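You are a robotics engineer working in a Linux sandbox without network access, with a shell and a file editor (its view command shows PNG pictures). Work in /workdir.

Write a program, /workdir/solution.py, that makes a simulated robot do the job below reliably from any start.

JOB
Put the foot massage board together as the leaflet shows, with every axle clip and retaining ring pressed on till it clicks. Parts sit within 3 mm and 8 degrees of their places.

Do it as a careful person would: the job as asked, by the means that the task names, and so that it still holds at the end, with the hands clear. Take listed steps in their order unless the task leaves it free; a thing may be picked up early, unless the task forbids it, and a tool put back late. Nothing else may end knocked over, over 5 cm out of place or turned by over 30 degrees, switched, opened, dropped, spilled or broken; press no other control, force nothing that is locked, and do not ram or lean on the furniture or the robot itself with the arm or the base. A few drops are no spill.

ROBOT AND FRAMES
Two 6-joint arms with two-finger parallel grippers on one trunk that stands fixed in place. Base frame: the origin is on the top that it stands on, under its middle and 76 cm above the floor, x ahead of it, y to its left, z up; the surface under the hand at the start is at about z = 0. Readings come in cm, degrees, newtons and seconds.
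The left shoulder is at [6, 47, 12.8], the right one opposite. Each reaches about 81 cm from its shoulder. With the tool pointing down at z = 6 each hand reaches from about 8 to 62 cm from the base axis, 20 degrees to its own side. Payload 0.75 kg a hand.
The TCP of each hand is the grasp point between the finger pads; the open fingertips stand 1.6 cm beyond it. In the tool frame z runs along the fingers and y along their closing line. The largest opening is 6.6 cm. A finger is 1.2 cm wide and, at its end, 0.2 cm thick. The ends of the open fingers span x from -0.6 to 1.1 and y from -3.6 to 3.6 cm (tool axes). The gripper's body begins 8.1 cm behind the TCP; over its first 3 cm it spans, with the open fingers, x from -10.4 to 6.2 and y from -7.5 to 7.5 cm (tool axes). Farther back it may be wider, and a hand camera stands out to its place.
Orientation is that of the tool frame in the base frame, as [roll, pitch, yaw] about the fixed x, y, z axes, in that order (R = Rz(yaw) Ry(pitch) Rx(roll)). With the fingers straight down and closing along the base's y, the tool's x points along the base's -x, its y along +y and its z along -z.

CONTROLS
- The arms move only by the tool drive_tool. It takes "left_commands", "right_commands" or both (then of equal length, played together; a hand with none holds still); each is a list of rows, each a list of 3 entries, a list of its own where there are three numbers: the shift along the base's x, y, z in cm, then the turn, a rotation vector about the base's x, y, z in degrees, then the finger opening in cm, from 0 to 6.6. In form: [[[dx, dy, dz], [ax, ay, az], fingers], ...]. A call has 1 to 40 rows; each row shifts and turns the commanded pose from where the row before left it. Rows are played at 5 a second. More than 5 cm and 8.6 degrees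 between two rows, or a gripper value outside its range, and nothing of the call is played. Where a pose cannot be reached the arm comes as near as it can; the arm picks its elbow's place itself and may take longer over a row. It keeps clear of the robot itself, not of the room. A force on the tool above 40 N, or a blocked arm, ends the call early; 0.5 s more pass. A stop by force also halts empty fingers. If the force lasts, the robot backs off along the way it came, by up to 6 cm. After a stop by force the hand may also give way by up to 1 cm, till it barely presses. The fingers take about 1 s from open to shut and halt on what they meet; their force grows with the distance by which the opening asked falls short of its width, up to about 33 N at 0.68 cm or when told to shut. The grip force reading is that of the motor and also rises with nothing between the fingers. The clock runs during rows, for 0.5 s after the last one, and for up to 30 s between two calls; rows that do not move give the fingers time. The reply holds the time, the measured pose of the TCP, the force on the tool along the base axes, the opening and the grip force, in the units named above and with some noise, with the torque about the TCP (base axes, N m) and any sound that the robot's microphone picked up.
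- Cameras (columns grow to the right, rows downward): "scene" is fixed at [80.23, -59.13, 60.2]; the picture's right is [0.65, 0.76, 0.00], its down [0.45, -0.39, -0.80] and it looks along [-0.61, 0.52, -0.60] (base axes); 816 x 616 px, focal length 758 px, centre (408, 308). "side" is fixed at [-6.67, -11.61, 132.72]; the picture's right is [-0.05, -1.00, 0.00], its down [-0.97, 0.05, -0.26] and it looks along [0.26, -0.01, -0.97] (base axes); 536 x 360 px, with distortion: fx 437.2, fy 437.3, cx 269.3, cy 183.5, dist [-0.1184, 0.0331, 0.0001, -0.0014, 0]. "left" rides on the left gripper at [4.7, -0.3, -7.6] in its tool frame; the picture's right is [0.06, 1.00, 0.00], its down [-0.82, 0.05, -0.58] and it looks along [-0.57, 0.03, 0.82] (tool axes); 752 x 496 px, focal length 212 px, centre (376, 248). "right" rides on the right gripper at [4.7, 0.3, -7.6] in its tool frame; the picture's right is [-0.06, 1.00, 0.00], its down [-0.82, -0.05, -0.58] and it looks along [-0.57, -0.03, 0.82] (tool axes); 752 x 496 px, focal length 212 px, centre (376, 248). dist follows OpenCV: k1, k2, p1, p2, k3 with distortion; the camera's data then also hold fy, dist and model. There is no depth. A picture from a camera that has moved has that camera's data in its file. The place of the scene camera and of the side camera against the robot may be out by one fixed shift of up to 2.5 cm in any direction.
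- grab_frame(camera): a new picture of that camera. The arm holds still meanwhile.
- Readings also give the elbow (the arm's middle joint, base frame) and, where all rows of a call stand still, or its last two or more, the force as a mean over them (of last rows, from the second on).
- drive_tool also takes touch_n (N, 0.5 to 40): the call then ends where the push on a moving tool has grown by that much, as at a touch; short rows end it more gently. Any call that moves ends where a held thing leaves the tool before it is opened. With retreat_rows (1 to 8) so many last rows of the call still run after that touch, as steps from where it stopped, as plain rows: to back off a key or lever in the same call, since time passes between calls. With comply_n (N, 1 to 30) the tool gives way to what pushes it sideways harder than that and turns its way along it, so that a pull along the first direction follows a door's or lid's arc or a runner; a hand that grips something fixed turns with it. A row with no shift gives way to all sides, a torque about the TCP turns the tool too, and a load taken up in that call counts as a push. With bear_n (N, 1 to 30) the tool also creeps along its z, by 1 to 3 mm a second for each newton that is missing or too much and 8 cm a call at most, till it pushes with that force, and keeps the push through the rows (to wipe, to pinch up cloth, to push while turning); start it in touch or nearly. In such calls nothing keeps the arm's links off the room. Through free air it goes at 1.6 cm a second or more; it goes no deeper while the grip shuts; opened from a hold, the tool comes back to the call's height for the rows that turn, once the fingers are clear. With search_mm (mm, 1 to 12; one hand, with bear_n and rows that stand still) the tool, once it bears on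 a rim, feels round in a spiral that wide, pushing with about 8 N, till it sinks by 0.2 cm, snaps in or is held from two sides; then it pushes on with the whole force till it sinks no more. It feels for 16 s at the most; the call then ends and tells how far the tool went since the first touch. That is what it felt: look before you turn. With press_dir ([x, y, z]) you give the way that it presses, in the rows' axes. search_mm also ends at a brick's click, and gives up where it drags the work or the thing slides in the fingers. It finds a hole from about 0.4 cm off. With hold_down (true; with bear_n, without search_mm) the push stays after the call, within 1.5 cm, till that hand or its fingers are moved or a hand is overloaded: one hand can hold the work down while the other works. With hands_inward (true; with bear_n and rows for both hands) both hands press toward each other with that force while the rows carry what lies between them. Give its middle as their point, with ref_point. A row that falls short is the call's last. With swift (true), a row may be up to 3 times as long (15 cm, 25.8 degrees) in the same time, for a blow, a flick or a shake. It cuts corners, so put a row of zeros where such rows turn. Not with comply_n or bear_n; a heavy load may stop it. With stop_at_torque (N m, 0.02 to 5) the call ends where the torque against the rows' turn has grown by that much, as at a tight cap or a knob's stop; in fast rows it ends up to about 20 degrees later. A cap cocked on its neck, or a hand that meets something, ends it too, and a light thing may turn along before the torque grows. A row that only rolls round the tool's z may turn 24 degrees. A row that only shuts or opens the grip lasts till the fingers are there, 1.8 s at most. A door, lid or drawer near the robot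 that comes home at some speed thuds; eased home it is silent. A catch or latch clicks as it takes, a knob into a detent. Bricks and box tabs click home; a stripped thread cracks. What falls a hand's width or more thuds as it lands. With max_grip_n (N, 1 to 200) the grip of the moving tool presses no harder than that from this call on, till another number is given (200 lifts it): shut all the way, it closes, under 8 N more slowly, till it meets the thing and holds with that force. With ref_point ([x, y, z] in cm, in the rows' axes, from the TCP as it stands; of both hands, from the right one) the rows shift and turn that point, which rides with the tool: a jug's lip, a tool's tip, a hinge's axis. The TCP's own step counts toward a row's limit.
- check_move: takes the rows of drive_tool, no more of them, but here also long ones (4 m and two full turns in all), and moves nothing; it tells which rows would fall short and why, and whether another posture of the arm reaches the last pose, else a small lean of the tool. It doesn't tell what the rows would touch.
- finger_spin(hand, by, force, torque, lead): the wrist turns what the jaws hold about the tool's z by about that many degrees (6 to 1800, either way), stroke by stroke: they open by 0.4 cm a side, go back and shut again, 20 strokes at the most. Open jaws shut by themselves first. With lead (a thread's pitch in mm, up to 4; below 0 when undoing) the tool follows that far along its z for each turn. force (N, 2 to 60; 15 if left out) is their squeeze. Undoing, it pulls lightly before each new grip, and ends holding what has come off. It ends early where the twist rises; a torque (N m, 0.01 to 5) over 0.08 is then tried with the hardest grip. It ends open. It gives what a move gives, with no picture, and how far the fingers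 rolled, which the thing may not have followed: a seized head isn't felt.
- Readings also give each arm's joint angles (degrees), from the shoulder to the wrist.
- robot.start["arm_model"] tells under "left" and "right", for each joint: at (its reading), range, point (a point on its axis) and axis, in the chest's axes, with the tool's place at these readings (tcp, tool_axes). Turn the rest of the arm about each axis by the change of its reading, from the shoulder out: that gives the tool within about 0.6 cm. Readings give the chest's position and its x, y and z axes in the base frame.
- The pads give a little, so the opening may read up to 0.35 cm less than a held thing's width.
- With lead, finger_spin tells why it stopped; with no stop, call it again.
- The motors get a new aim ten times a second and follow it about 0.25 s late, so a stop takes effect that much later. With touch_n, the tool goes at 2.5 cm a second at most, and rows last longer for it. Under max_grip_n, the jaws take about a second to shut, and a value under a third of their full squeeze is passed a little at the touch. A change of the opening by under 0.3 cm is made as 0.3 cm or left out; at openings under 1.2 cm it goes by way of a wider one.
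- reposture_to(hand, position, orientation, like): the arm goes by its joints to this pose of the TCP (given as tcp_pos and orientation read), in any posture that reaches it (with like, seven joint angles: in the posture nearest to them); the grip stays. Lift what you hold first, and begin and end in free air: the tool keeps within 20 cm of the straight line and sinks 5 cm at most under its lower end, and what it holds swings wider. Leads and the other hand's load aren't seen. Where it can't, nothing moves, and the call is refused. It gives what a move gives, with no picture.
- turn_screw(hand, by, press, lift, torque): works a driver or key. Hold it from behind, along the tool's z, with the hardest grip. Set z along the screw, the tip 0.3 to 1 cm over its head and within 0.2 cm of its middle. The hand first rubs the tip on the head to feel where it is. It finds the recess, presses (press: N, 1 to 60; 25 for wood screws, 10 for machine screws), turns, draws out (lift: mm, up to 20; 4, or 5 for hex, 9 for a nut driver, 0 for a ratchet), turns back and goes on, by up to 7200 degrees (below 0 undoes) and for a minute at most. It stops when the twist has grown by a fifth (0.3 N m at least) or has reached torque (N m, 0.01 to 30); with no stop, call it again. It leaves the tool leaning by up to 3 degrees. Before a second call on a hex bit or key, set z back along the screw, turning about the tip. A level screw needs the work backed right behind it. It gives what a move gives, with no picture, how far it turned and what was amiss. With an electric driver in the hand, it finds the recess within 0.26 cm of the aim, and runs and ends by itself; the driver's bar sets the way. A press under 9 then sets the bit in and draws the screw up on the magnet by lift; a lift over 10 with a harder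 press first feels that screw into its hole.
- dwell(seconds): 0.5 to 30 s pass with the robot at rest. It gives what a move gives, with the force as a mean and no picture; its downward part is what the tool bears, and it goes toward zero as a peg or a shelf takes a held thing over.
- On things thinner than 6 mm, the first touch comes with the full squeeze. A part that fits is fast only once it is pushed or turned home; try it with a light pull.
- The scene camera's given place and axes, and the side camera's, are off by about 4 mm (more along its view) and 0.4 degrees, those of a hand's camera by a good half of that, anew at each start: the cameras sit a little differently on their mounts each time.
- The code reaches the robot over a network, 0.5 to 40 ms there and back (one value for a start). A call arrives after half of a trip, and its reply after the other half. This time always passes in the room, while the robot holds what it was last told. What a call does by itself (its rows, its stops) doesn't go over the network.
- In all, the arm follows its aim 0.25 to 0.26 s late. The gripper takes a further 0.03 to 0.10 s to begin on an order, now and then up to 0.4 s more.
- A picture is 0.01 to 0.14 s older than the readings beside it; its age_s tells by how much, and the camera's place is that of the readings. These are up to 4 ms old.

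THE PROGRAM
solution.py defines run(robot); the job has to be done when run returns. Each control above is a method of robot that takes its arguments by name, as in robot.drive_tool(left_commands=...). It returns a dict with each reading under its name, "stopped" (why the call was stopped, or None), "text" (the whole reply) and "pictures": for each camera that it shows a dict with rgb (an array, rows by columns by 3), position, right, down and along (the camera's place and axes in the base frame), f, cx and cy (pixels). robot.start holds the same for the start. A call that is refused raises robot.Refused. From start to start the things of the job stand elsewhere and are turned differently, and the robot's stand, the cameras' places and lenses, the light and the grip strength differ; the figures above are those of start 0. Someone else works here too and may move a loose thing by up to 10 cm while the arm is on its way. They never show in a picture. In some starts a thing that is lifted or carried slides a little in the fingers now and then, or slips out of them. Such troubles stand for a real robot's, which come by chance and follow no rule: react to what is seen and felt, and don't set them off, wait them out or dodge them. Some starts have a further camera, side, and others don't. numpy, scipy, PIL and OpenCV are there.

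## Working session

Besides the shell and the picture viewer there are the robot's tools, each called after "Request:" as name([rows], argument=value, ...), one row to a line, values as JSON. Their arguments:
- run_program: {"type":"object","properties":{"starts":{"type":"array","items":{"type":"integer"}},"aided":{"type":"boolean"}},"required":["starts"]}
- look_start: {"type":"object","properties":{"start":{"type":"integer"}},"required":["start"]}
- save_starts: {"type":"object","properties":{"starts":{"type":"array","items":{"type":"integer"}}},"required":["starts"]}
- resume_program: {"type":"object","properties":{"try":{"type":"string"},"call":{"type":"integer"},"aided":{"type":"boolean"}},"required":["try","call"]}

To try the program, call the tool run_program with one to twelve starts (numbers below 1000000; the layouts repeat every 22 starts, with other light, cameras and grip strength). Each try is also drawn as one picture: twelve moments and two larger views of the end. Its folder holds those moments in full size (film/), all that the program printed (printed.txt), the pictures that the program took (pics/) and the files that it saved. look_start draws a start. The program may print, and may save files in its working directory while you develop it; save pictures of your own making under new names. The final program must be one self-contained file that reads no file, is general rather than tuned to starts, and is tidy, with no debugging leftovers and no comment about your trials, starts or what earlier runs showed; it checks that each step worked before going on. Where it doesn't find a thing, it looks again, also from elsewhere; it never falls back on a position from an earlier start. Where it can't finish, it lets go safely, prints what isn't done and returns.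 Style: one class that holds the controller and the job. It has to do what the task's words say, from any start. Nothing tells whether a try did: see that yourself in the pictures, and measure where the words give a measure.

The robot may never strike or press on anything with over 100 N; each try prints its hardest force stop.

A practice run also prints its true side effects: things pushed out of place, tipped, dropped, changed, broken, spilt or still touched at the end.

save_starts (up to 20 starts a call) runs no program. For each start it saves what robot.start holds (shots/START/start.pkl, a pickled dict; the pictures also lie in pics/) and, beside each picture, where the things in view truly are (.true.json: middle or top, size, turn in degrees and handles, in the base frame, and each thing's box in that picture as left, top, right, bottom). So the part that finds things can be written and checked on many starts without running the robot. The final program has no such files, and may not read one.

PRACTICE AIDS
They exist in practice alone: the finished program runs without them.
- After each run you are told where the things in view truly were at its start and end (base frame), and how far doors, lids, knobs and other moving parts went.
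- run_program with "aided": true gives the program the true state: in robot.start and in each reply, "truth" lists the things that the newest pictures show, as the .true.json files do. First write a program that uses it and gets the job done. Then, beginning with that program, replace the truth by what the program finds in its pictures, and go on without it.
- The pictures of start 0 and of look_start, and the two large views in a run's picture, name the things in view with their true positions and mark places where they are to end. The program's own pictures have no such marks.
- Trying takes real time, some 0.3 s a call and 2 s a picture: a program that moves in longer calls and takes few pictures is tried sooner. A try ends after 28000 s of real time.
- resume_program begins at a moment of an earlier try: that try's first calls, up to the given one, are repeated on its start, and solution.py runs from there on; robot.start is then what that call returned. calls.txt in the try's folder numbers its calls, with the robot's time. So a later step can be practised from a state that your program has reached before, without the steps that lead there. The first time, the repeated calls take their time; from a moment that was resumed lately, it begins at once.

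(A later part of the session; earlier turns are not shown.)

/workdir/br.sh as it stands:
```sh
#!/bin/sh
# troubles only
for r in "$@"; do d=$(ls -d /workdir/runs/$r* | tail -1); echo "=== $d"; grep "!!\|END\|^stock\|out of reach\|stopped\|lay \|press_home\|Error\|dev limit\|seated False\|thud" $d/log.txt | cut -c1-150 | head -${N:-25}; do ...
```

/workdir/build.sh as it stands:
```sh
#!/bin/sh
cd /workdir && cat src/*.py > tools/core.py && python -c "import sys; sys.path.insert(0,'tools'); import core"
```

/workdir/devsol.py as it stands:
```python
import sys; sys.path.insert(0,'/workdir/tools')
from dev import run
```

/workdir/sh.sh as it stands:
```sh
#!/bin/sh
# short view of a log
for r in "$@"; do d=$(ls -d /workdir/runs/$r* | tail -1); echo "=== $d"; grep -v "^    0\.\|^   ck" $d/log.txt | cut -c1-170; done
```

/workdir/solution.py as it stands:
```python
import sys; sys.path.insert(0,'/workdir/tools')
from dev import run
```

```bash
cd /workdir && cat src/g_plan.py src/h_job.py
```

```text
    # ------------------------------------------------------------ planning

    def terrain(self, without=None):
        """The heights of everything, widened by a tight, a roomy and a wide margin."""
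        heights = self.ground.copy()
        for part in self.loose:
            if part is not without:
                raise_map(heights, part.kind.solids, part.pose)
        heights = grown(heights, .2 / CELL)
        for solids, place in self.on_board() + [(FITTINGS + PLATE, self.board)] if self.boards else []:
            raise_map(heights, solids, place)
        return Record(tight=heights, roomy=grown(heights, .4 / CELL), wide=grown(heights, 1.4 / CELL))

    def rate(self, arm, tools, width, terrain):
        """What each tool pose costs with jaws opened for this width; infinite if it cannot be."""
        costs = np.full(tools.shape[:-2], np.inf)
        usable = tools[..., 2, 2] < -np.cos(53 * DEG)
        for lift in (0, 4):
            usable[usable] = self.reaches(arm, pose(lift * Z) @ tools[usable])
        tools = tools[usable]
        points = apply(tools, hand_points(width, width + GRIP_ROOM))
        joints = self.solve(arm, tools) / DEG
        cost = ((np.arccos(np.clip(-tools[:, 2, 2], -1, 1)) / (25 * DEG)) ** 2
                + 1.5 * (headroom(points, terrain.roomy) < .1)
                + .4 * (joints[:, 5] / 120) ** 4 + (40 / joints[:, 2]) ** 4
                + self.random.uniform(0, .7 * self.setbacks, len(tools)))
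        costs[usable] = np.where(headroom(points, terrain.tight) > .1, cost, np.inf)
        return costs

    def options(self, kind, place, terrain):
        """The cost and tool pose of each grasp on a part at this place, by arm and grasp."""
        tools = place @ kind.twins @ kind.grasps[:, None]
        costs = np.empty((2, *tools.shape[:2]))
        for number, arm in enumerate(self.arms):
            for width in set(kind.widths):
                same = np.equal(kind.widths, width)
                costs[number, same] = self.rate(arm, tools[same], width, terrain)
        return costs.min(2), tools[np.arange(len(tools)), costs.argmin(2)]

    def free_places(self, kind, terrain):
        """Poses in which a part can be laid on the bare table, at spots handy for both arms."""
        room = cv2.distanceTransform(np.uint8(terrain.tight < .05), cv2.DIST_L2, 5) * CELL
        points = grid(2.).reshape(-1, 3)
        points = points[(abs(points[:, :2] - (28, 0)) < (18, 45)).all(1) & (room[cells(points)] > 3.5)]
        tools = np.tile(turns(Z, range(0, 360, 45)) @ DOWN, (len(points), 1, 1, 1))
        tools[..., :3, 3] = points[:, None] + 2 * Z
        costs = sum(np.minimum(self.rate(arm, tools, 3., terrain), 4).mean(1) for arm in self.arms)
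        costs, places = costs - .3 * np.minimum(room[cells(points)], 7), []
        for _ in range(min(4, len(points))):
            spot = points[costs.argmin()]
            costs[norm(points - spot, axis=1) < 7] += 9
            places += [pose(spot, yaw * DEG * Z) @ rest
                       for rest, yaws in zip(kind.rests, kind.yaws) for yaw in yaws]
        return [place for place in places
                if terrain.roomy[cells(apply(place, corners_of(kind)))].max() < .05]

    def prospects(self, kind, seat, terrain, detour):
        """Places to put a part, the seat first, and what it costs to mount it from each;
        also that cost for a part in hand, by arm and grasp. A detour lets it be gripped anew."""
        places = [pose(kind.drop * Z) @ self.board @ seat]
        places += self.free_places(kind, terrain) if detour else []
        costs = np.array([self.options(kind, place, terrain)[0] for place in places])
        values = np.r_[0, np.full(len(places) - 1, np.inf)]
        for _ in range(4):
            onward = (costs + values[:, None, None]).min(0)
            values[1:] = REGRASP + (costs[1:] + onward).min((1, 2))
        return Record(places=np.array(places), values=values, onward=onward)

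    def plan_pick(self, kind, seat):
        """The part, arm and grasp with which this seat is filled best, or None."""
        best = Record(cost=np.inf)
        for detour in (False, True):
            for part in [part for part in self.loose if part.kind is kind]:
                terrain = self.terrain(part)
                costs, tools = self.options(kind, part.pose, terrain)
                if costs.min() + detour * REGRASP < best.cost:
                    costs = costs + self.prospects(kind, seat, terrain, detour).onward
                    number, grasp = np.unravel_index(costs.argmin(), costs.shape)
                    if costs.min() < best.cost:
                        best = Record(cost=costs.min(), part=part, arm=self.arms[number],
                                      tool=tools[number, grasp], grasp=grasp)
        return best if np.isfinite(best.cost) else None

    def plan_put(self, arm, seat, aside):
        """Where the held part goes next, as which twin, and whether that is the seat; or None."""
        held, terrain, best = arm.held, self.terrain(), Record(cost=np.inf)
        slid = between(held.meant, held.grip)
        grip = held.meant if norm(slid[:3]) < .6 and norm(slid[3:]) < 6 * DEG else held.grip
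        for detour in (False, True):
            if best.cost > REGRASP:
                outlook = self.prospects(held.kind, seat, terrain, detour)
                places = outlook.places[:, None] @ held.kind.twins
                costs = self.rate(arm, places @ inv(grip), held.width, terrain)
                costs += np.minimum(outlook.values, 50)[:, None]
                costs[0] += np.inf if aside else 0
                number, twin = np.unravel_index(costs.argmin(), costs.shape)
                best = Record(cost=costs.min(), place=outlook.places[number], seated=number == 0,
                              twin=held.kind.twins[twin])
        return best if np.isfinite(best.cost) else None

    # ------------------------------------------------------------ handling the parts

    def check_grip(self, arm):
        """Raises InterruptedError, with the hand empty and open, unless it still holds its part."""
        if not -.55 < arm.gap - arm.held.width < .3:
            name, arm.held, self.doubtful = arm.held.kind.name, None, True
            self.grip(arm, arm.gap + GRIP_ROOM)
            raise InterruptedError(f"the {name} is not in the fingers")

    def pick(self, plan):
        """Takes a loose part after a close look at it."""
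        arm, part, kind = plan.arm, plan.part, plan.part.kind
        width, meant = kind.widths[plan.grasp], inv(kind.grasps[plan.grasp])
        self.grip(arm, WIDEST)
        self.travel(arm, moved(plan.tool, way_out(plan.tool) * 5))
        view = self.photograph(arm)
        self.see_board(view)
        found = refit([view], kind, part.pose, .6, part.tilt)
        if found.score < .4 or norm(found.change[:3]) > 1.3:
            raise InterruptedError(f"the {kind.name} is not where it was")
        tool = found.pose @ inv(part.pose) @ plan.tool
        arm.opening = min(WIDEST, width + GRIP_ROOM)
        self.settle(arm, moved(tool, way_out(tool) * 2.4), .12)
        if self.lower(arm, tool, way_out(tool)) > .35:
            raise InterruptedError(f"the fingers did not get down round the {kind.name}")
        self.loose = [other for other in self.loose if other is not part]
        arm.held = Record(kind=kind, grip=meant, meant=meant, width=width, tries=0)
        self.grip(arm, 0)
        arm.held.grip = inv(self.tool(arm)) @ tool @ meant
        arm.held.grip[1, 3] = 0
        self.check_grip(arm)
        self.back_out(arm)
        self.check_grip(arm)
        self.see_held(self.photograph(arm))

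    def let_go(self, arm):
        """Opens the fingers and takes them up and away."""
        arm.held = None
        self.grip(arm, arm.gap + GRIP_ROOM)
        self.back_out(arm)
        self.grip(arm, WIDEST)

    def lay_down(self, arm, plan):
        """Sets the held part down on the table."""
        held, place = arm.held, plan.place @ plan.twin
        self.travel(arm, pose(3.5 * Z) @ place @ inv(held.grip))
        self.check_grip(arm)
        self.see_held(self.photograph(arm))
        tool = place @ inv(held.grip)
        self.settle(arm, pose(1.2 * Z) @ tool, .15)
        if self.lower(arm, pose(-.1 * Z) @ tool) > .8:
            raise InterruptedError(f"the {held.kind.name} did not get down to the table")
        lying = moved(plan.place, (self.tool(arm) @ held.grip - place)[:3, 3] * (1, 1, 0))
        self.loose.append(Record(kind=held.kind, pose=lying, tilt=held.kind.tips))
        self.let_go(arm)

    def insert(self, arm, seat):
        """Lines the held part up over its seat, lowers it, presses it home and lets it go."""
        held, kind = arm.held, arm.held.kind
        held.tries += 1
        tool = self.board @ seat @ inv(held.grip)
        way = Z + kind.slant * np.sign(seat[1, 3]) * self.board[:3, 1]
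        self.travel(arm, moved(tool, (kind.entry + 2.8) * way))
        for lift, within in ((kind.entry + .6, .15), (kind.entry, .07)):
            self.check_grip(arm)
            view = self.photograph(arm)
            if not self.see_board(view):
                self.find_board(arm)
                raise InterruptedError("the board is not where it was")
            self.see_held(view)
            before, tool = tool, view.board @ seat @ inv(held.grip)
            if norm((tool - before)[:3, 3]) > 1.5:
                raise InterruptedError(f"the {kind.name} is not over its seat")
            self.settle(arm, moved(tool, lift * way), within)
        if self.lower(arm, moved(tool, kind.drop * Z), way / norm(way)) > .6 and not self.clicked:
            raise InterruptedError(f"the {kind.name} did not go down into its seat")
        if kind.clicks:
            self.press(arm, PUSH_IN_GRIP)
        self.let_go(arm)

    def find_board(self, arm):
        """Looks for the board from above, round where it was."""
        middle = self.board[:3, 3] + PLATE_TOP * Z
        return any(self.see_board(view, search=True) for shift in (0 * X, 8 * Y, -8 * Y, -8 * X, 8 * X)
                   for view in self.look(arm, middle + shift, 28))

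    def press_home(self, kind, seat):
        """Presses with the fingertips on a part that sits loosely on its seat."""
        tips, terrain = combined(seat @ kind.twins, kind.presses), self.terrain()
        costs = np.array([self.rate(arm, pose(.3 * Z) @ self.board @ tips, kind.press_gap, terrain)
                          for arm in self.arms])
        if np.isinf(costs.min()):
            raise InterruptedError(f"the {kind.name} is out of reach")
        number, best = np.unravel_index(costs.argmin(), costs.shape)
        arm = self.arms[number]
        self.travel(arm, pose(4 * Z) @ self.board @ tips[best])
        view = self.photograph(arm)
        if not self.see_board(view):
            raise InterruptedError("the board is not where it was")
        tool = view.board @ tips[best]
        self.grip(arm, kind.press_gap)
        self.settle(arm, pose(1.2 * Z) @ tool, .07)
        self.lower(arm, tool)
        self.press(arm, PUSH_WITH_TIPS)
        self.back_out(arm)
        self.grip(arm, WIDEST)

    def recover(self):
        """Takes the hands up after a step that went wrong, but never a part that has clicked on."""
        self.setbacks += 1
        for arm in self.arms:
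            if arm.held and self.clicked:
                arm.held = None
            with suppress(InterruptedError):
                if not arm.parked:
                    self.grip(arm, 0 if arm.held else arm.gap + GRIP_ROOM)
                    self.back_out(arm, 4)
            with suppress(InterruptedError):
                if arm.held:
                    self.check_grip(arm)
        self.doubtful |= not self.holder() and not self.clicked

    def holder(self):
        return next((arm for arm in self.arms if arm.held), None)

    # ------------------------------------------------------------ the job

    def advance(self, kind, seat):
        """Takes the next step towards filling a seat; true once it is filled."""
        if self.clicked:
            return True
        if not self.holder():
            if self.doubtful or not any(part.kind is kind for part in self.loose):
                self.look_again()
            plan = self.plan_pick(kind, seat)
            if plan is None:
                raise InterruptedError(f"no {kind.name} is in sight and in reach")
            self.pick(plan)
        arm = self.holder()
        plan = self.plan_put(arm, seat, aside=arm.held.tries >= 3) or self.plan_put(arm, seat, False)
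        if plan is None:
            raise InterruptedError(f"there is no way to put the {kind.name} down")
        if not plan.seated:
            self.lay_down(arm, plan)
            return False
        self.insert(arm, seat @ plan.twin)
        if not self.clicked and not self.see_seated(self.photograph(arm), kind, seat):
            raise InterruptedError(f"the {kind.name} does not sit in its seat")
        for _ in range(3):
            if kind.clicks and not self.clicked:
                self.press_home(kind, seat)
        if kind.clicks and not self.clicked:
            raise InterruptedError(f"the {kind.name} did not click")
        return True

    def withdraw(self):
        """Sets down what is still held and parks both arms."""
        arm = self.holder()
        plan = arm and self.setbacks < 2 and self.plan_put(arm, arm.held.kind.seats[0], aside=True)
        if plan:
            self.lay_down(arm, plan)
        elif arm:
            self.lower(arm, moved(self.tool(arm), -self.tool(arm)[2, 3] * Z))
            self.let_go(arm)
        for arm in self.arms:
            self.park(arm)
        return True

    def persist(self, step, *arguments):
        """Repeats a step until it reports success; gives the reason if it never does."""
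        self.setbacks, self.clicked, reason = 0, False, "it took too many attempts"
        for _ in range(ATTEMPTS):
            try:
                if step(*arguments):
                    return None
            except InterruptedError as error:
                reason = str(error)
                self.recover()
        return reason

    def run(self):
        steps = [(kind, number) for kind in KINDS for number in range(len(kind.seats))]
        reason = None if self.boards else self.persist(self.survey)
        for kind, number in steps[len(self.mounted):]:
            reason = reason or self.persist(self.advance, kind, kind.seats[number])
            if not reason:
                self.mounted.append((kind, number))
        self.persist(self.withdraw)
        if reason:
            print(f"Not done ({reason}):", ", ".join(kind.name for kind, _ in steps[len(self.mounted):]))


def run(robot):
    Assembly(robot).run()
```

```bash
cd /workdir && cat tools/dev.py
```

```text
"""instrumentation for practice runs"""
LIMIT=8
import sys, pickle, time, numpy as np, copy, builtins, os, traceback
import core
from core import *
np.set_printoptions(suppress=True,linewidth=200,precision=2)
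def log(*a):
    with open('log.txt','a') as f: builtins.print(*a,file=f)
KIND={k.name:k for k in KINDS}
class Spy:
    def __init__(s,r,n=0): s.r=r; s.start=r.start; s.Refused=r.Refused; s.n=n; s.truth=r.start.get('truth'); s.last=r.start; s.pic=None; s.time=0
    def __getattr__(s,name):
        f=getattr(s.r,name)
        def call(**k):
            out=f(**k); s.n+=1
            if name=='grab_frame': s.truth=out.get('truth'); s.pic=out['pictures'][k['camera']]
            else: s.last=out; s.time=out.get('time',s.time)
            lines=[l for l in out['text'].split('\n') if not l.startswith(('time','left_','right_','chest','left joints','right joints','truth','stops so far'))]
            if name=='drive_tool':
                a='left' if 'left_commands' in k else 'right'; R=k[a+'_commands']
                with open('trace.txt','a') as t: builtins.print(s.n,a[0],'rows',len(R),'sum',np.sum([r[0] for r in R],0),np.sum([r[1] for r in R],0),'%.1f'%R[-1][2],'pos',out[a+'_tcp_pos'],'F',out[a+'_contact_force'],'q',out[a+'_joint angles'],'gap',out[a+'_finger_gap'],file=t)
            if name=='grab_frame': lines=[l for l in lines if 'heard' in l]
            if lines: log('   [call %d]'%s.n,' | '.join(lines)[:300])
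            return out
        return call
def true_pose(t): return pose(t['centre'],t['yaw']*DEG*Z)
_fit=core.fit
FITS=[]
def spyfit(views,layers,*a,**k):
    f=_fit(views,layers,*a,**k); FITS.append(f); del FITS[:-20]; return f
core.fit=spyfit
def fs(f): return '%.2f n%d'%(f.score,f.edges)+(' h%.2f %s %s'%(f.halo,f.change[:3],f.change[3:]/DEG) if f.edges else '')
class Dev(Assembly):
    def __init__(s,robot):
        super().__init__(Spy(robot)); s.views=[]; s.tag=None
    def photograph(s,arm):
        v=super().photograph(arm); v.k=len(s.views); v.truth=s.robot.truth
        s.views.append(dict(n=s.robot.n,arm=arm.name,joints=v.joints,gap=arm.gap,truth=s.robot.truth,camera=v.camera,errors=arm.errors.copy(),tool=s.tool(arm),f=v.f,held=arm.held and (arm.held.kind.name,arm.held.grip.copy()),
            board=s.board if s.boards else None,mounted=[(k.name,n) for k,n in s.mounted],loose=[(p.kind.name,p.pose) for p in s.loose],tag=s.tag))
        return v
    def rel(s,kind,seat):
        T=s.robot.truth or []
        b=[t for t in T if t['name']=='massage board']; c=[t for t in T if t['name']==kind.name]
        if not b or not c: return ''
        B=pose((*b[0]['centre'][:2],0),b[0]['yaw']*DEG*Z); t=min(c,key=lambda t:norm((B@seat)[:3,3]-t['centre']))
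        return 'TRUE %s yaw %.0f tilt %s'%(apply(inv(B),np.array(t['centre']))[0]-seat[:3,3],(t['yaw']-b[0]['yaw']+90)%180-90,t['tilt'])
    def err(s,tool,board,held):
        T=s.robot.truth or []; kind=held.kind
        b=[t for t in T if t['name']=='massage board']; c=[t for t in T if t['name']==kind.name]
        if not b or not c: return ''
        B=pose((*b[0]['centre'][:2],0),b[0]['yaw']*DEG*Z); E=inv(board)@tool; est=(E@held.grip)[:3,3]
        d=min((apply(inv(B),np.array(t['centre']))[0]-est for t in c),key=norm)
        return ' ERR %s %s'%(kind.colour,E[:3,:3].T@d)
    def see_board(s,v,search=False):
        m=s.misfit; n=len(s.boards); r=super().see_board(v,search)
        if (not r and s.tag not in('sweep','pick')) or len(s.boards)!=n or s.misfit-m>9 or False: log('  v%d board'%v.k,r,fs(FITS[-1])[:10],'epochs',len(s.boards),'dmisfit %.1f'%(s.misfit-m),s.boards[-1]*(1,1,1/DEG) if len(s.boards)!=n else '')
        return r
    def find_mount(s,a,V): super().find_mount(a,V); log('mount',a.name,fs(FITS[-1]))
    def sweep(s,a,x): s.tag='sweep'; return super().sweep(a,x)
    def study_board(s,a): s.tag='study'; r=super().study_board(a); log('errors',a.name,a.errors[:6]/DEG,a.errors[6:9],a.errors[9:]/DEG); return r
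    def take_stock(s,V):
        super().take_stock(V); log('stock',len(s.loose),'missing',sum(map(s.missing,KINDS)),'call',s.robot.n,'sightings',len(s.sightings),'epochs',len(s.boards))
        for p in s.loose: log('    %.2f'%p.score,p.kind.name,p.pose[:3,3],'up',p.pose[2,:3])
        s.grounds=getattr(s,'grounds',[])+[s.ground.astype(np.float16)]
    def see_held(s,v):
        g=v.arm.held.grip; super().see_held(v); k=v.arm.held.kind
        log('  v%d held'%v.k,fs(FITS[-1]) if k.colour!='steel' else '','gap',v.arm.gap,(s.rel(k,s.seat)+s.err(v.tool,v.board,v.arm.held)) if s.tag=='insert' else '')
        if s.tag=='insert': s.lastboard=v.board
    def see_seated(s,v,k,seat): r=super().see_seated(v,k,seat); log('  v%d seated'%v.k,r,fs(FITS[-1]) if k.colour!='steel' else 'glint %d'%(signs(v,'glint')[paint(v,k.looks,getattr(v,'board',s.board)@seat)>0]>0).sum(),s.rel(k,seat)); return r
    def pick(s,p):
        s.tag='pick'; log(' pick',p.arm.name,p.part.pose[:3,3],'cost %.2f lean %.0f w%.1f'%(p.cost,np.arccos(-p.tool[2,2].clip(-1,1))/DEG,p.part.kind.widths[p.grasp]),'call',s.robot.n); super().pick(p)
    def lay_down(s,a,p): P=p.place; s.tag='lay'; log(' lay',P[:3,3],'up',P[2,:3],'call',s.robot.n); super().lay_down(a,p)
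    def insert(s,a,seat):
        s.tag='insert'; s.seat=seat; T=s.board@seat@inv(a.held.grip); log(' insert',a.name,'lean %.0f'%(np.arccos(-T[2,2].clip(-1,1))/DEG),'call',s.robot.n); super().insert(a,seat); s.tag='done'
    def press_home(s,k,seat): s.tag='home'; log(' press_home call',s.robot.n); super().press_home(k,seat)
    def settle(s,arm,goal,w):
        n=s.robot.n; e0=between(s.tool(arm),goal)[:3]; super().settle(arm,goal,w); e=between(s.tool(arm),goal)
        if s.robot.n-n>7: log('  settle',s.robot.n-n,e0,e[:3],e[3:]/DEG)
    def nudge(s,arm,goal,onward=(0,0,0)):
        super().nudge(arm,goal,onward); s.trace.append(np.r_[(s.tool(arm)-moved(goal,onward))[:3,3],arm.force[2]])
    trace=[]
    def lower(s,arm,goal,way=Z):
        s.trace=[]; r=super().lower(arm,goal,way); t=np.array(s.trace).reshape(-1,4); log('  lower left %.2f'%r,'side',np.round(norm(t[:,:2],axis=1)*10,1),'push',np.round(t[:,3]).astype(int)); return r
    def command(s,arm,aims,rest):
        super().command(arm,aims,rest)
        if getattr(s,'pressing',None) is not None: s.pressing.append(np.r_[s.tool(arm)[:3,3],s.robot.last[arm.name+'_contact_force']])
    def press(s,arm,h):
        if s.robot.truth and arm.held and arm.held.kind.colour=='red' and not s.clicked:
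            s.robot.grab_frame(camera=arm.name); s.views.append(dict(s.views[-1],tag='extra')); log('  bottom',s.rel(arm.held.kind,s.seat),s.err(s.tool(arm),s.lastboard,arm.held))
        s.pressing=[]; P=s.tool(arm)[:3,3]
        try: super().press(arm,h)
        finally:
            t=np.array(s.pressing).reshape(-1,6); s.pressing=None
            if len(t): log('  press',np.round(t[:,5]).astype(int),'moved',t[-2:,:3][0]-P,'F',t[-2:,3:][0])
    def recover(s):
        log(' !! SETBACK',str(sys.exc_info()[1])[:90],'call',s.robot.n); s.total=getattr(s,'total',0)+1
        if s.total>LIMIT: raise SystemError('dev limit')
        super().recover()
    def persist(s,step,*a):
        if a:
            k=a[0]; n=sum(q is k for q,_ in s.mounted); log('##',k.name,n,'t=%.0f'%s.robot.time); s.checkpoint('%d_%d'%([q is k for q in KINDS].index(True),n))
        return super().persist(step,*a)
    def dump(s):
        pickle.dump(dict(views=s.views,arms={a.name:dict(shoulder=a.shoulder,mount=a.mount,errors=a.errors,wood=a.wood) for a in s.arms},boards=s.boards,sightings=s.sightings,grounds=getattr(s,'grounds',[])),open('dev.pkl','wb'))
    def checkpoint(s,name):
        class P(pickle.Pickler):
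            def persistent_id(p,o): return o.name if any(o is k for k in KINDS) else None
        import gzip
        with gzip.open(f'ck_{name}.pkl','wb',1) as f: P(f).dump((s.robot.n,{k:v for k,v in vars(s).items() if k not in('robot','views','grounds')}))
        log('   ck',name,'call',s.robot.n)
    @classmethod
    def resume(c,robot,path):
        import gzip
        class U(pickle.Unpickler):
            def persistent_load(u,n): return KIND[n]
        n,state=U(gzip.open(path,'rb')).load(); s=c.__new__(c); vars(s).update(state); s.robot=Spy(robot or Record(start={},Refused=None),n); s.views=[]; return s
def run(robot):
    d=Dev(robot)
    try: d.run()
    except SystemError: log('dev limit')
    except Exception: log(traceback.format_exc()); raise
    finally: d.dump(); log('END calls',d.robot.n,'mounted',len(d.mounted),'cpu %.0f'%time.process_time())
```

```bash
cd /workdir && ./build.sh && cp devsol.py solution.py
```

```text
(no output)
```

Request:
run_program(starts=[19,12,7,20], aided=true)

```text
start 19: the program ran to its end; ended at 861 s after 606 calls; force stops 0; side effects: none; picture: runs/022_start19/film.png
truly, at the start (base frame, cm): massage board middle [27.1, -11.8, 2.4], turned -179.0 degrees; ribbed roller middle [37.0, 9.1, 2.8], turned -90.0 degrees; fluted roller middle [37.0, 17.1, 2.8], turned -90.0 degrees; large steel ball middle [26.0, -32.8, 2.7], turned -90.0 degrees; large steel ball middle [26.0, -45.2, 2.7], turned -90.0 degrees; small steel ball middle [26.0, -39.0, 2.3], turned -90.0 degrees; small steel ball middle [33.5, -39.0, 2.3], turned -90.0 degrees; axle clip middle [26.5, 19.6, 1.8], turned 0.0 degrees; axle clip middle [26.5, 15.2, 1.8], turned 0.0 degrees; axle clip middle [24.0, 9.2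, 1.6], turned -99.0 degrees; axle clip middle [28.0, 5.5, 1.6], turned 125.0 degrees; large retaining ring middle [33.5, -33.4, 1.8], turned -90.0 degrees; large retaining ring middle [45.0, -42.2, 1.6], turned 31.0 degrees; small retaining ring middle [41.1, -29.4, 1.6], turned -53.0 degrees; small retaining ring middle [32.7, -45.0, 1.7], turned -90.0 degrees; shorts middle [53.9, 55.9, 1.0], its own corners (two of the hem, then the upper outer ends) [[27.7, 65.6, 0.2], [32.7, 42.5, 0.2], [79.2, 48.8, 1.4], [73.7, 68.6, 0.2]], the middle of its top edge [77.2, 57.0, 0.6], 49% lying open
truly, at the end (base frame, cm): massage board middle [27.2, -12.0, 2.4], turned -180.0 degrees; ribbed roller middle [37.1, -12.1, 4.1], turned -180.0 degrees; fluted roller middle [30.7, -12.1, 4.1], turned -180.0 degrees; large steel ball middle [23.5, -15.7, 3.8], turned -61.0 degrees; large steel ball middle [17.0, -8.4, 3.8], turned -88.0 degrees; small steel ball middle [23.6, -8.3, 3.4], turned -45.0 degrees; small steel ball middle [17.0, -15.8, 3.4], turned -46.0 degrees; axle clip middle [37.2, -6.6, 4.4], turned 0.0 degrees; axle clip middle [37.2, -17.4, 4.4], turned 0.0 degrees; axle clip middle [30.7, -6.6, 4.4], turned 1.0 degrees; axle clip middle [30.7, -17.4, 4.4], turned 0.0 degrees; large retaining ring middle [23.6, -15.7, 3.9], turned -56.0 degrees; large retaining ring middle [17.0, -8.3, 3.9], turned 65.0 degrees; small retaining ring middle [17.0, -15.7, 3.5], turned -82.0 degrees; small retaining ring middle [23.6, -8.3, 3.5], turned -152.0 degrees; table box left latch middle [33.7, -52.7, 11.9], turned to 148.0 degrees (shut 0.0, open 150.0)
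truly, parts that move: table box left latch turns from 0 (shut) to 150 (open) degrees: 148 at the start, 148 to 148 on the way, 148 at the end

start 12: the program ran to its end; ended at 883 s after 613 calls; force stops 0; side effects: none; picture: runs/022_start12/film.png
truly, at the start (base frame, cm): massage board middle [27.5, -13.0, 2.4], turned -90.0 degrees; ribbed roller middle [31.2, 9.2, 2.8], turned -87.0 degrees; fluted roller middle [30.7, 17.2, 2.8], turned -87.0 degrees; large steel ball middle [21.0, -32.8, 2.7], turned -90.0 degrees; large steel ball middle [21.0, -45.2, 2.7], turned -90.0 degrees; small steel ball middle [21.0, -39.0, 2.3], turned -90.0 degrees; small steel ball middle [28.5, -39.0, 2.3], turned -90.0 degrees; axle clip middle [20.0, 19.1, 1.8], turned 3.0 degrees; axle clip middle [20.1, 15.6, 1.6], turned -84.0 degrees; axle clip middle [20.6, 10.3, 1.8], turned 3.0 degrees; axle clip middle [22.2, 6.9, 1.6], turned -90.0 degrees; large retaining ring middle [28.4, -32.3, 1.8], turned -163.0 degrees; large retaining ring middle [39.8, -47.8, 1.4], turned 173.0 degrees; small retaining ring middle [38.2, -37.2, 1.7], turned -14.0 degrees; small retaining ring middle [27.7, -45.0, 1.7], turned -90.0 degrees; tee shirt middle [48.6, 36.0, 2.2], its own corners (two of the hem, then the upper outer ends) [[74.1, 24.6, 0.3], [74.0, 40.9, 0.9], [39.6, 45.5, 3.5], [38.5, 25.3, 4.6]], the middle of its top edge [26.5, 36.4, 0.8], 34% lying open
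truly, at the end (base frame, cm): massage board middle [27.5, -13.2, 2.4], turned -90.0 degrees; ribbed roller middle [27.4, -3.2, 4.1], turned -90.0 degrees; fluted roller middle [27.5, -9.7, 4.1], turned -90.0 degrees; large steel ball middle [31.2, -16.9, 3.8], turned -90.0 degrees; large steel ball middle [23.8, -23.5, 3.8], turned -87.0 degrees; small steel ball middle [23.7, -16.9, 3.4], turned -61.0 degrees; small steel ball middle [31.1, -23.4, 3.4], turned -60.0 degrees; axle clip middle [32.9, -3.2, 4.4], turned -90.0 degrees; axle clip middle [22.1, -9.7, 4.4], turned 92.0 degrees; axle clip middle [22.1, -3.2, 4.4], turned 90.0 degrees; axle clip middle [32.9, -9.7, 4.4], turned -90.0 degrees; large retaining ring middle [31.2, -16.8, 3.9], turned -148.0 degrees; large retaining ring middle [23.8, -23.4, 3.9], turned 144.0 degrees; small retaining ring middle [23.8, -16.8, 3.5], turned -24.0 degrees; small retaining ring middle [31.2, -23.4, 3.5], turned -55.0 degrees; table box left latch middle [28.7, -52.7, 11.9], turned to 148.0 degrees (shut 0.0, open 150.0)
truly, parts that move: table box left latch turns from 0 (shut) to 150 (open) degrees: 148 at the start, 148 to 148 on the way, 148 at the end

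start 7: the program ran to its end; ended at 846 s after 603 calls; force stops 0; side effects: none; picture: runs/022_start7/film.png
truly, at the start (base frame, cm): massage board middle [21.8, -17.5, 2.4], turned -2.0 degrees; ribbed roller middle [31.6, 10.6, 2.8], turned -87.0 degrees; fluted roller middle [31.2, 18.6, 2.8], turned -87.0 degrees; large steel ball middle [21.0, -32.8, 2.7], turned -90.0 degrees; large steel ball middle [21.0, -45.2, 2.7], turned -90.0 degrees; small steel ball middle [21.0, -39.0, 2.3], turned -90.0 degrees; small steel ball middle [28.5, -39.0, 2.3], turned -90.0 degrees; axle clip middle [18.8, 19.7, 1.6], turned 164.0 degrees; axle clip middle [20.8, 16.2, 1.8], turned 3.0 degrees; axle clip middle [21.0, 11.8, 1.8], turned 3.0 degrees; axle clip middle [21.2, 7.4, 1.8], turned 3.0 degrees; large retaining ring middle [28.5, -33.4, 1.8], turned -90.0 degrees; large retaining ring middle [38.7, -45.4, 1.8], turned 92.0 degrees; small retaining ring middle [35.9, -35.0, 1.7], turned -90.0 degrees; small retaining ring middle [27.7, -45.0, 1.7], turned -90.0 degrees; table box left latch middle [28.7, -52.7, 11.9], turned to 148.0 degrees (shut 0.0, open 150.0)
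truly, at the end (base frame, cm): massage board middle [21.7, -17.9, 2.4], turned -1.0 degrees; ribbed roller middle [11.8, -17.6, 4.1], turned -1.0 degrees; fluted roller middle [18.2, -17.9, 4.1], turned 179.0 degrees; large steel ball middle [25.4, -14.3, 3.8], turned -76.0 degrees; large steel ball middle [31.8, -21.7, 3.8], turned -95.0 degrees; small steel ball middle [25.2, -21.6, 3.4], turned -61.0 degrees; small steel ball middle [31.9, -14.3, 3.4], turned -61.0 degrees; axle clip middle [18.1, -23.2, 4.4], turned -1.0 degrees; axle clip middle [11.8, -12.3, 4.4], turned 0.0 degrees; axle clip middle [18.3, -12.4, 4.4], turned -1.0 degrees; axle clip middle [11.6, -23.1, 4.4], turned -1.0 degrees; large retaining ring middle [25.4, -14.2, 3.9], turned -33.0 degrees; large retaining ring middle [31.8, -21.7, 3.9], turned 65.0 degrees; small retaining ring middle [25.2, -21.6, 3.5], turned -141.0 degrees; small retaining ring middle [32.0, -14.3, 3.5], turned -62.0 degrees; table box left latch middle [28.7, -52.7, 11.9], turned to 148.0 degrees (shut 0.0, open 150.0)
truly, parts that move: table box left latch turns from 0 (shut) to 150 (open) degrees: 148 at the start, 148 to 148 on the way, 148 at the end

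start 20: the program ran to its end; ended at 1234 s after 828 calls; force stops 0; side effects: none; picture: runs/022_start20/film.png
truly, at the start (base frame, cm): massage board middle [21.5, -19.5, 2.4], turned 16.0 degrees; ribbed roller middle [32.9, 4.1, 2.8], turned -87.0 degrees; fluted roller middle [32.5, 12.1, 2.8], turned -87.0 degrees; large steel ball middle [21.0, -37.8, 2.7], turned -90.0 degrees; large steel ball middle [21.0, -50.2, 2.7], turned -90.0 degrees; small steel ball middle [21.0, -44.0, 2.3], turned -90.0 degrees; small steel ball middle [25.6, -44.0, 2.3], turned -179.0 degrees; axle clip middle [21.9, 14.1, 1.8], turned 3.0 degrees; axle clip middle [20.0, 8.3, 1.6], turned 4.0 degrees; axle clip middle [22.3, 5.3, 1.8], turned 3.0 degrees; axle clip middle [22.5, 0.9, 1.8], turned 3.0 degrees; large retaining ring middle [28.5, -38.4, 1.8], turned -90.0 degrees; large retaining ring middle [37.1, -50.2, 1.8], turned -176.0 degrees; small retaining ring middle [38.3, -41.1, 1.7], turned -162.0 degrees; small retaining ring middle [27.7, -50.0, 1.7], turned -90.0 degrees; table box left latch middle [28.7, -57.7, 11.9], turned to 148.0 degrees (shut 0.0, open 150.0)
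truly, at the end (base frame, cm): massage board middle [21.6, -19.7, 2.4], turned 17.0 degrees; ribbed roller middle [12.0, -22.6, 4.1], turned 16.0 degrees; fluted roller middle [18.3, -20.7, 4.1], turned -163.0 degrees; large steel ball middle [24.0, -15.1, 3.8], turned -60.0 degrees; large steel ball middle [32.4, -20.2, 3.8], turned -80.0 degrees; small steel ball middle [30.2, -13.2, 3.4], turned -29.0 degrees; small steel ball middle [26.1, -22.1, 3.4], turned -134.0 degrees; axle clip middle [16.7, -15.5, 4.4], turned 18.0 degrees; axle clip middle [19.8, -25.9, 4.4], turned -164.0 degrees; axle clip middle [13.6, -27.7, 4.4], turned 16.0 degrees; axle clip middle [10.5, -17.4, 4.4], turned 17.0 degrees; large retaining ring middle [24.0, -15.1, 3.9], turned -32.0 degrees; large retaining ring middle [32.4, -20.3, 3.9], turned -178.0 degrees; small retaining ring middle [26.1, -22.2, 3.5], turned -11.0 degrees; small retaining ring middle [27.7, -50.0, 1.7], turned -90.0 degrees; roller board middle [29.3, 7.9, 0.7], turned -87.0 degrees
truly, parts that move: table box left latch turns from 0 (shut) to 150 (open) degrees: 148 at the start, 148 to 148 on the way, 148 at the end
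```

```bash
cd /workdir && ./br.sh 022_start19 022_start12 022_start7 022_start20 && ./sh.sh 022_start20 | tail -70
```

```text
=== /workdir/runs/022_start19
stock 14 missing 0 call 64 sightings 29 epochs 1
 !! SETBACK the fluted roller did not go down into its seat call 126
 lay [23.   -1.    0.83] up [0. 0. 1.] call 228
 !! SETBACK the large retaining ring did not go down into its seat call 481
 !! SETBACK the large retaining ring did not go down into its seat call 491
 !! SETBACK the large retaining ring did not go down into its seat call 502
 lay [17.    3.    0.95] up [0. 0. 1.] call 504
END calls 606 mounted 14 cpu 34
=== /workdir/runs/022_start12
stock 14 missing 0 call 64 sightings 30 epochs 2
 !! SETBACK the axle clip did not go down into its seat call 160
 !! SETBACK the axle clip did not go down into its seat call 176
 !! SETBACK the axle clip did not go down into its seat call 189
 lay [11.    9.    0.83] up [0. 0. 1.] call 191
 lay [13.   -1.    0.83] up [0. 0. 1.] call 294
END calls 613 mounted 14 cpu 32
=== /workdir/runs/022_start7
stock 14 missing 0 call 64 sightings 29 epochs 3
 lay [17.    1.    1.85] up [0. 0. 1.] call 111
 !! SETBACK the fluted roller did not go down into its seat call 149
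 press_home call 280
 lay [33.   -3.    0.83] up [0. 0. 1.] call 311
 !! SETBACK the large retaining ring did not go down into its seat call 521
END calls 603 mounted 14 cpu 27
=== /workdir/runs/022_start20
stock 14 missing 0 call 64 sightings 29 epochs 2
 !! SETBACK the ribbed roller did not go down into its seat call 90
 lay [15.    1.    1.85] up [0. 0. 1.] call 129
  v50 seated False 0.77 n76 h-0.68 [ 0.06 -0.04  0.08] [14.35  5.1   0.37] TRUE [-0.09 -0.32  0.13] yaw 1 tilt 0
 !! SETBACK the axle clip does not sit in its seat call 210
stock 11 missing 1 call 250 sightings 58 epochs 3
stock 11 missing 1 call 288 sightings 75 epochs 3
stock 11 missing 1 call 326 sightings 92 epochs 4
 !! SETBACK the hand met something on its way down call 349
 !! SETBACK the hand met something on its way down call 360
 !! SETBACK the axle clip did not go down into its seat call 374
 lay [17.   -7.    0.83] up [0. 0. 1.] call 376
 press_home call 416
 !! SETBACK no small retaining ring is in sight and in reach call 681
stock 2 missing 0 call 721 sightings 138 epochs 11
 !! SETBACK no small retaining ring is in sight and in reach call 748
stock 1 missing 0 call 788 sightings 147 epochs 13
 !! SETBACK no small retaining ring is in sight and in reach call 788
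stock 1 missing 0 call 828 sightings 154 epochs 13
 !! SETBACK no small retaining ring is in sight and in reach call 828
dev limit
END calls 828 mounted 13 cpu 83
 pick right [ 20.97 -50.52   2.7 ] cost 1.47 lean 30 w3.6 call 540
  lower left -0.03 side [1.3 0.3 0.4 0.3 1.2 0.1] push [7 6 6 5 6 6]
  v137 held  gap 3.48 
 insert right lean 0 call 554
  v138 held  gap 3.48 TRUE [0.08 0.03 3.5 ] yaw 78 tilt 29 ERR steel [-0.11 -0.09  0.07]
  v139 held  gap 3.48 TRUE [0.17 0.01 1.9 ] yaw 79 tilt 30 ERR steel [-0.09 -0.07  0.01]
  lower left 0.06 side [0.8 0.6] push [10  2]
  v140 seated True glint 108 TRUE [-0.02  0.06  0.  ] yaw 83 tilt 45
## small steel ball 0 t=857
 pick right [ 25.48 -44.44   2.3 ] cost 0.02 lean 0 w2.8 call 566
  v141 board True 0.93 n286  epochs 10 dmisfit 16.3 [ 21.89 -19.98  15.95]
  lower left 0.02 side [0.6 0.9 0.1 0.  0.2 0.3] push [6 6 7 6 7 6]
  v142 held  gap 2.65 
 insert right lean 0 call 580
  v143 held  gap 2.65 TRUE [ 0.16 -0.06  3.6 ] yaw 30 tilt 6 ERR steel [-0.18 -0.06  0.06]
  v144 held  gap 2.65 TRUE [ 0.07 -0.04  1.7 ] yaw 30 tilt 6 ERR steel [-0.16 -0.04  0.08]
  lower left 0.07 side [1.6] push [5]
  v145 seated True glint 71 TRUE [-0.09  0.12  0.  ] yaw 29 tilt 14
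## small steel ball 1 t=893
 pick right [ 20.96 -44.39   2.3 ] cost 0.39 lean 15 w2.8 call 596
  v146 board True 0.90 n199  epochs 11 dmisfit 14.1 [ 21.84 -20.05  16.11]
  lower left -0.16 side [0.4 0.8 0.7 0.8 0.6 0.7 1. ] push [7 6 7 5 6 6 2]
  v147 held  gap 2.65 
 insert right lean 1 call 611
  v148 held  gap 2.65 TRUE [ 0.02 -0.03  3.2 ] yaw -46 tilt 14 ERR steel [-0.16 -0.1   0.15]
  v149 held  gap 2.65 TRUE [ 0.12 -0.06  1.8 ] yaw -46 tilt 15 ERR steel [-0.14 -0.12  0.09]
  lower left 0.23 side [0.2 0.2 0.1] push [ 8 13 17]
  v150 seated True glint 55 TRUE [-0.08  0.    0.  ] yaw -46 tilt 23
## large retaining ring 0 t=928
 pick right [ 28.64 -38.85   1.8 ] cost 0.03 lean 3 w5.1 call 623
  lower left 0.06 side [0.6 0.8 0.2 0.9 0.9 0.4] push [5 6 7 5 6 6]
  v152 held 0.97 n224 h-0.51 [ 0.09 -0.07 -0.2 ] [-0.27  0.13  0.1 ] gap 4.96 
 insert right lean 0 call 637
  v153 held 0.90 n209 h-0.69 [ 0.04  0.02 -0.08] [-0.06  0.99  0.07] gap 4.96 TRUE [ 0.04 -0.    3.33] yaw -49 tilt 2 ERR orange [-0.15 -0.03  0.11]
  v154 held 0.80 n186 h-0.76 [ 0.01 -0.01 -0.06] [-0.03  1.64  1.05] gap 4.96 TRUE [0.07 0.09 1.33] yaw -49 tilt 1 ERR orange [-0.15 -0.    0.24]
   [call 646] heard: snap
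  lower left 0.24 side [0.5 0.3] push [ 7 16]
  press [1] moved [0. 0. 0.] F [-2.  -2.5  0.7]
## large retaining ring 1 t=962
 pick right [ 37.07 -50.69   1.64] cost 1.90 lean 10 w5.1 call 650
  lower left 0.05 side [2.5 1.5 0.4 0.4 0.3 0.5] push [6 5 4 6 4 5]
  v156 held 0.92 n220 h-0.72 [-0.07 -0.06 -0.19] [ 0.1   1.4  -0.48] gap 4.93 
 insert right lean 9 call 667
  v157 held 0.91 n219 h-0.88 [ 0.03  0.01 -0.05] [-0.04  1.3   1.  ] gap 4.93 TRUE [-0.05 -0.03  3.43] yaw -16 tilt 0 ERR orange [-0.02  0.    0.1 ]
  v158 held 0.79 n185 h-0.82 [-0.   -0.   -0.02] [-0.17  1.24  0.29] gap 4.93 TRUE [-0.05 -0.03  1.53] yaw -15 tilt 1 ERR orange [-0.02 -0.01  0.1 ]
  lower left 0.24 side [0.8 0.4 0.7] push [ 6 11 16]
   [call 677] heard: snap
  press [20 11] moved [-0.03  0.03 -0.12] F [ 1.   2.7 20. ]
## small retaining ring 0 t=1002
 !! SETBACK no small retaining ring is in sight and in reach call 681
stock 2 missing 0 call 721 sightings 138 epochs 11
 pick right [ 38.41 -41.69   1.67] cost 0.30 lean 1 w4.3 call 721
  lower left 0.03 side [0.9 0.9 1.5 0.2 0.2 1. ] push [7 6 6 5 5 6]
  v178 held 0.97 n177 h-0.62 [ 0.13 -0.07 -0.1 ] [ 0.58 -0.32 -0.35] gap 4.11 
 insert right lean 1 call 734
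  v179 held 0.80 n148 h-0.11 [ 0.05 -0.    0.14] [-0.1  -0.25 -0.31] gap 4.11 TRUE [ 0.04 -0.13  3.43] yaw -26 tilt 1 ERR green [-0.1  -0.04  0.23]
  v180 held 0.62 n114 h-0.02 [-0.03  0.01  0.08] [ 0.16 -1.03 -0.67] gap 4.11 TRUE [-0.12  0.02  1.23] yaw -27 tilt 1 ERR green [-0.11  0.01  0.11]
   [call 744] heard: snap
  lower left 0.20 side [0.6 0.8 1. ] push [ 5 12 20]
  press [8] moved [0. 0. 0.] F [0.5 6.1 8.5]
## small retaining ring 1 t=1108
 !! SETBACK no small retaining ring is in sight and in reach call 748
  v194 board True 0.82 n84 h epochs 12 dmisfit 1.2 [ 21.86 -19.88  14.8 ]
  v191 board True 0.92 n93 h epochs 13 dmisfit 1.6 [ 21.87 -20.15  15.7 ]
stock 1 missing 0 call 788 sightings 147 epochs 13
 !! SETBACK no small retaining ring is in sight and in reach call 788
stock 1 missing 0 call 828 sightings 154 epochs 13
 !! SETBACK no small retaining ring is in sight and in reach call 828
dev limit
END calls 828 mounted 13 cpu 83
```

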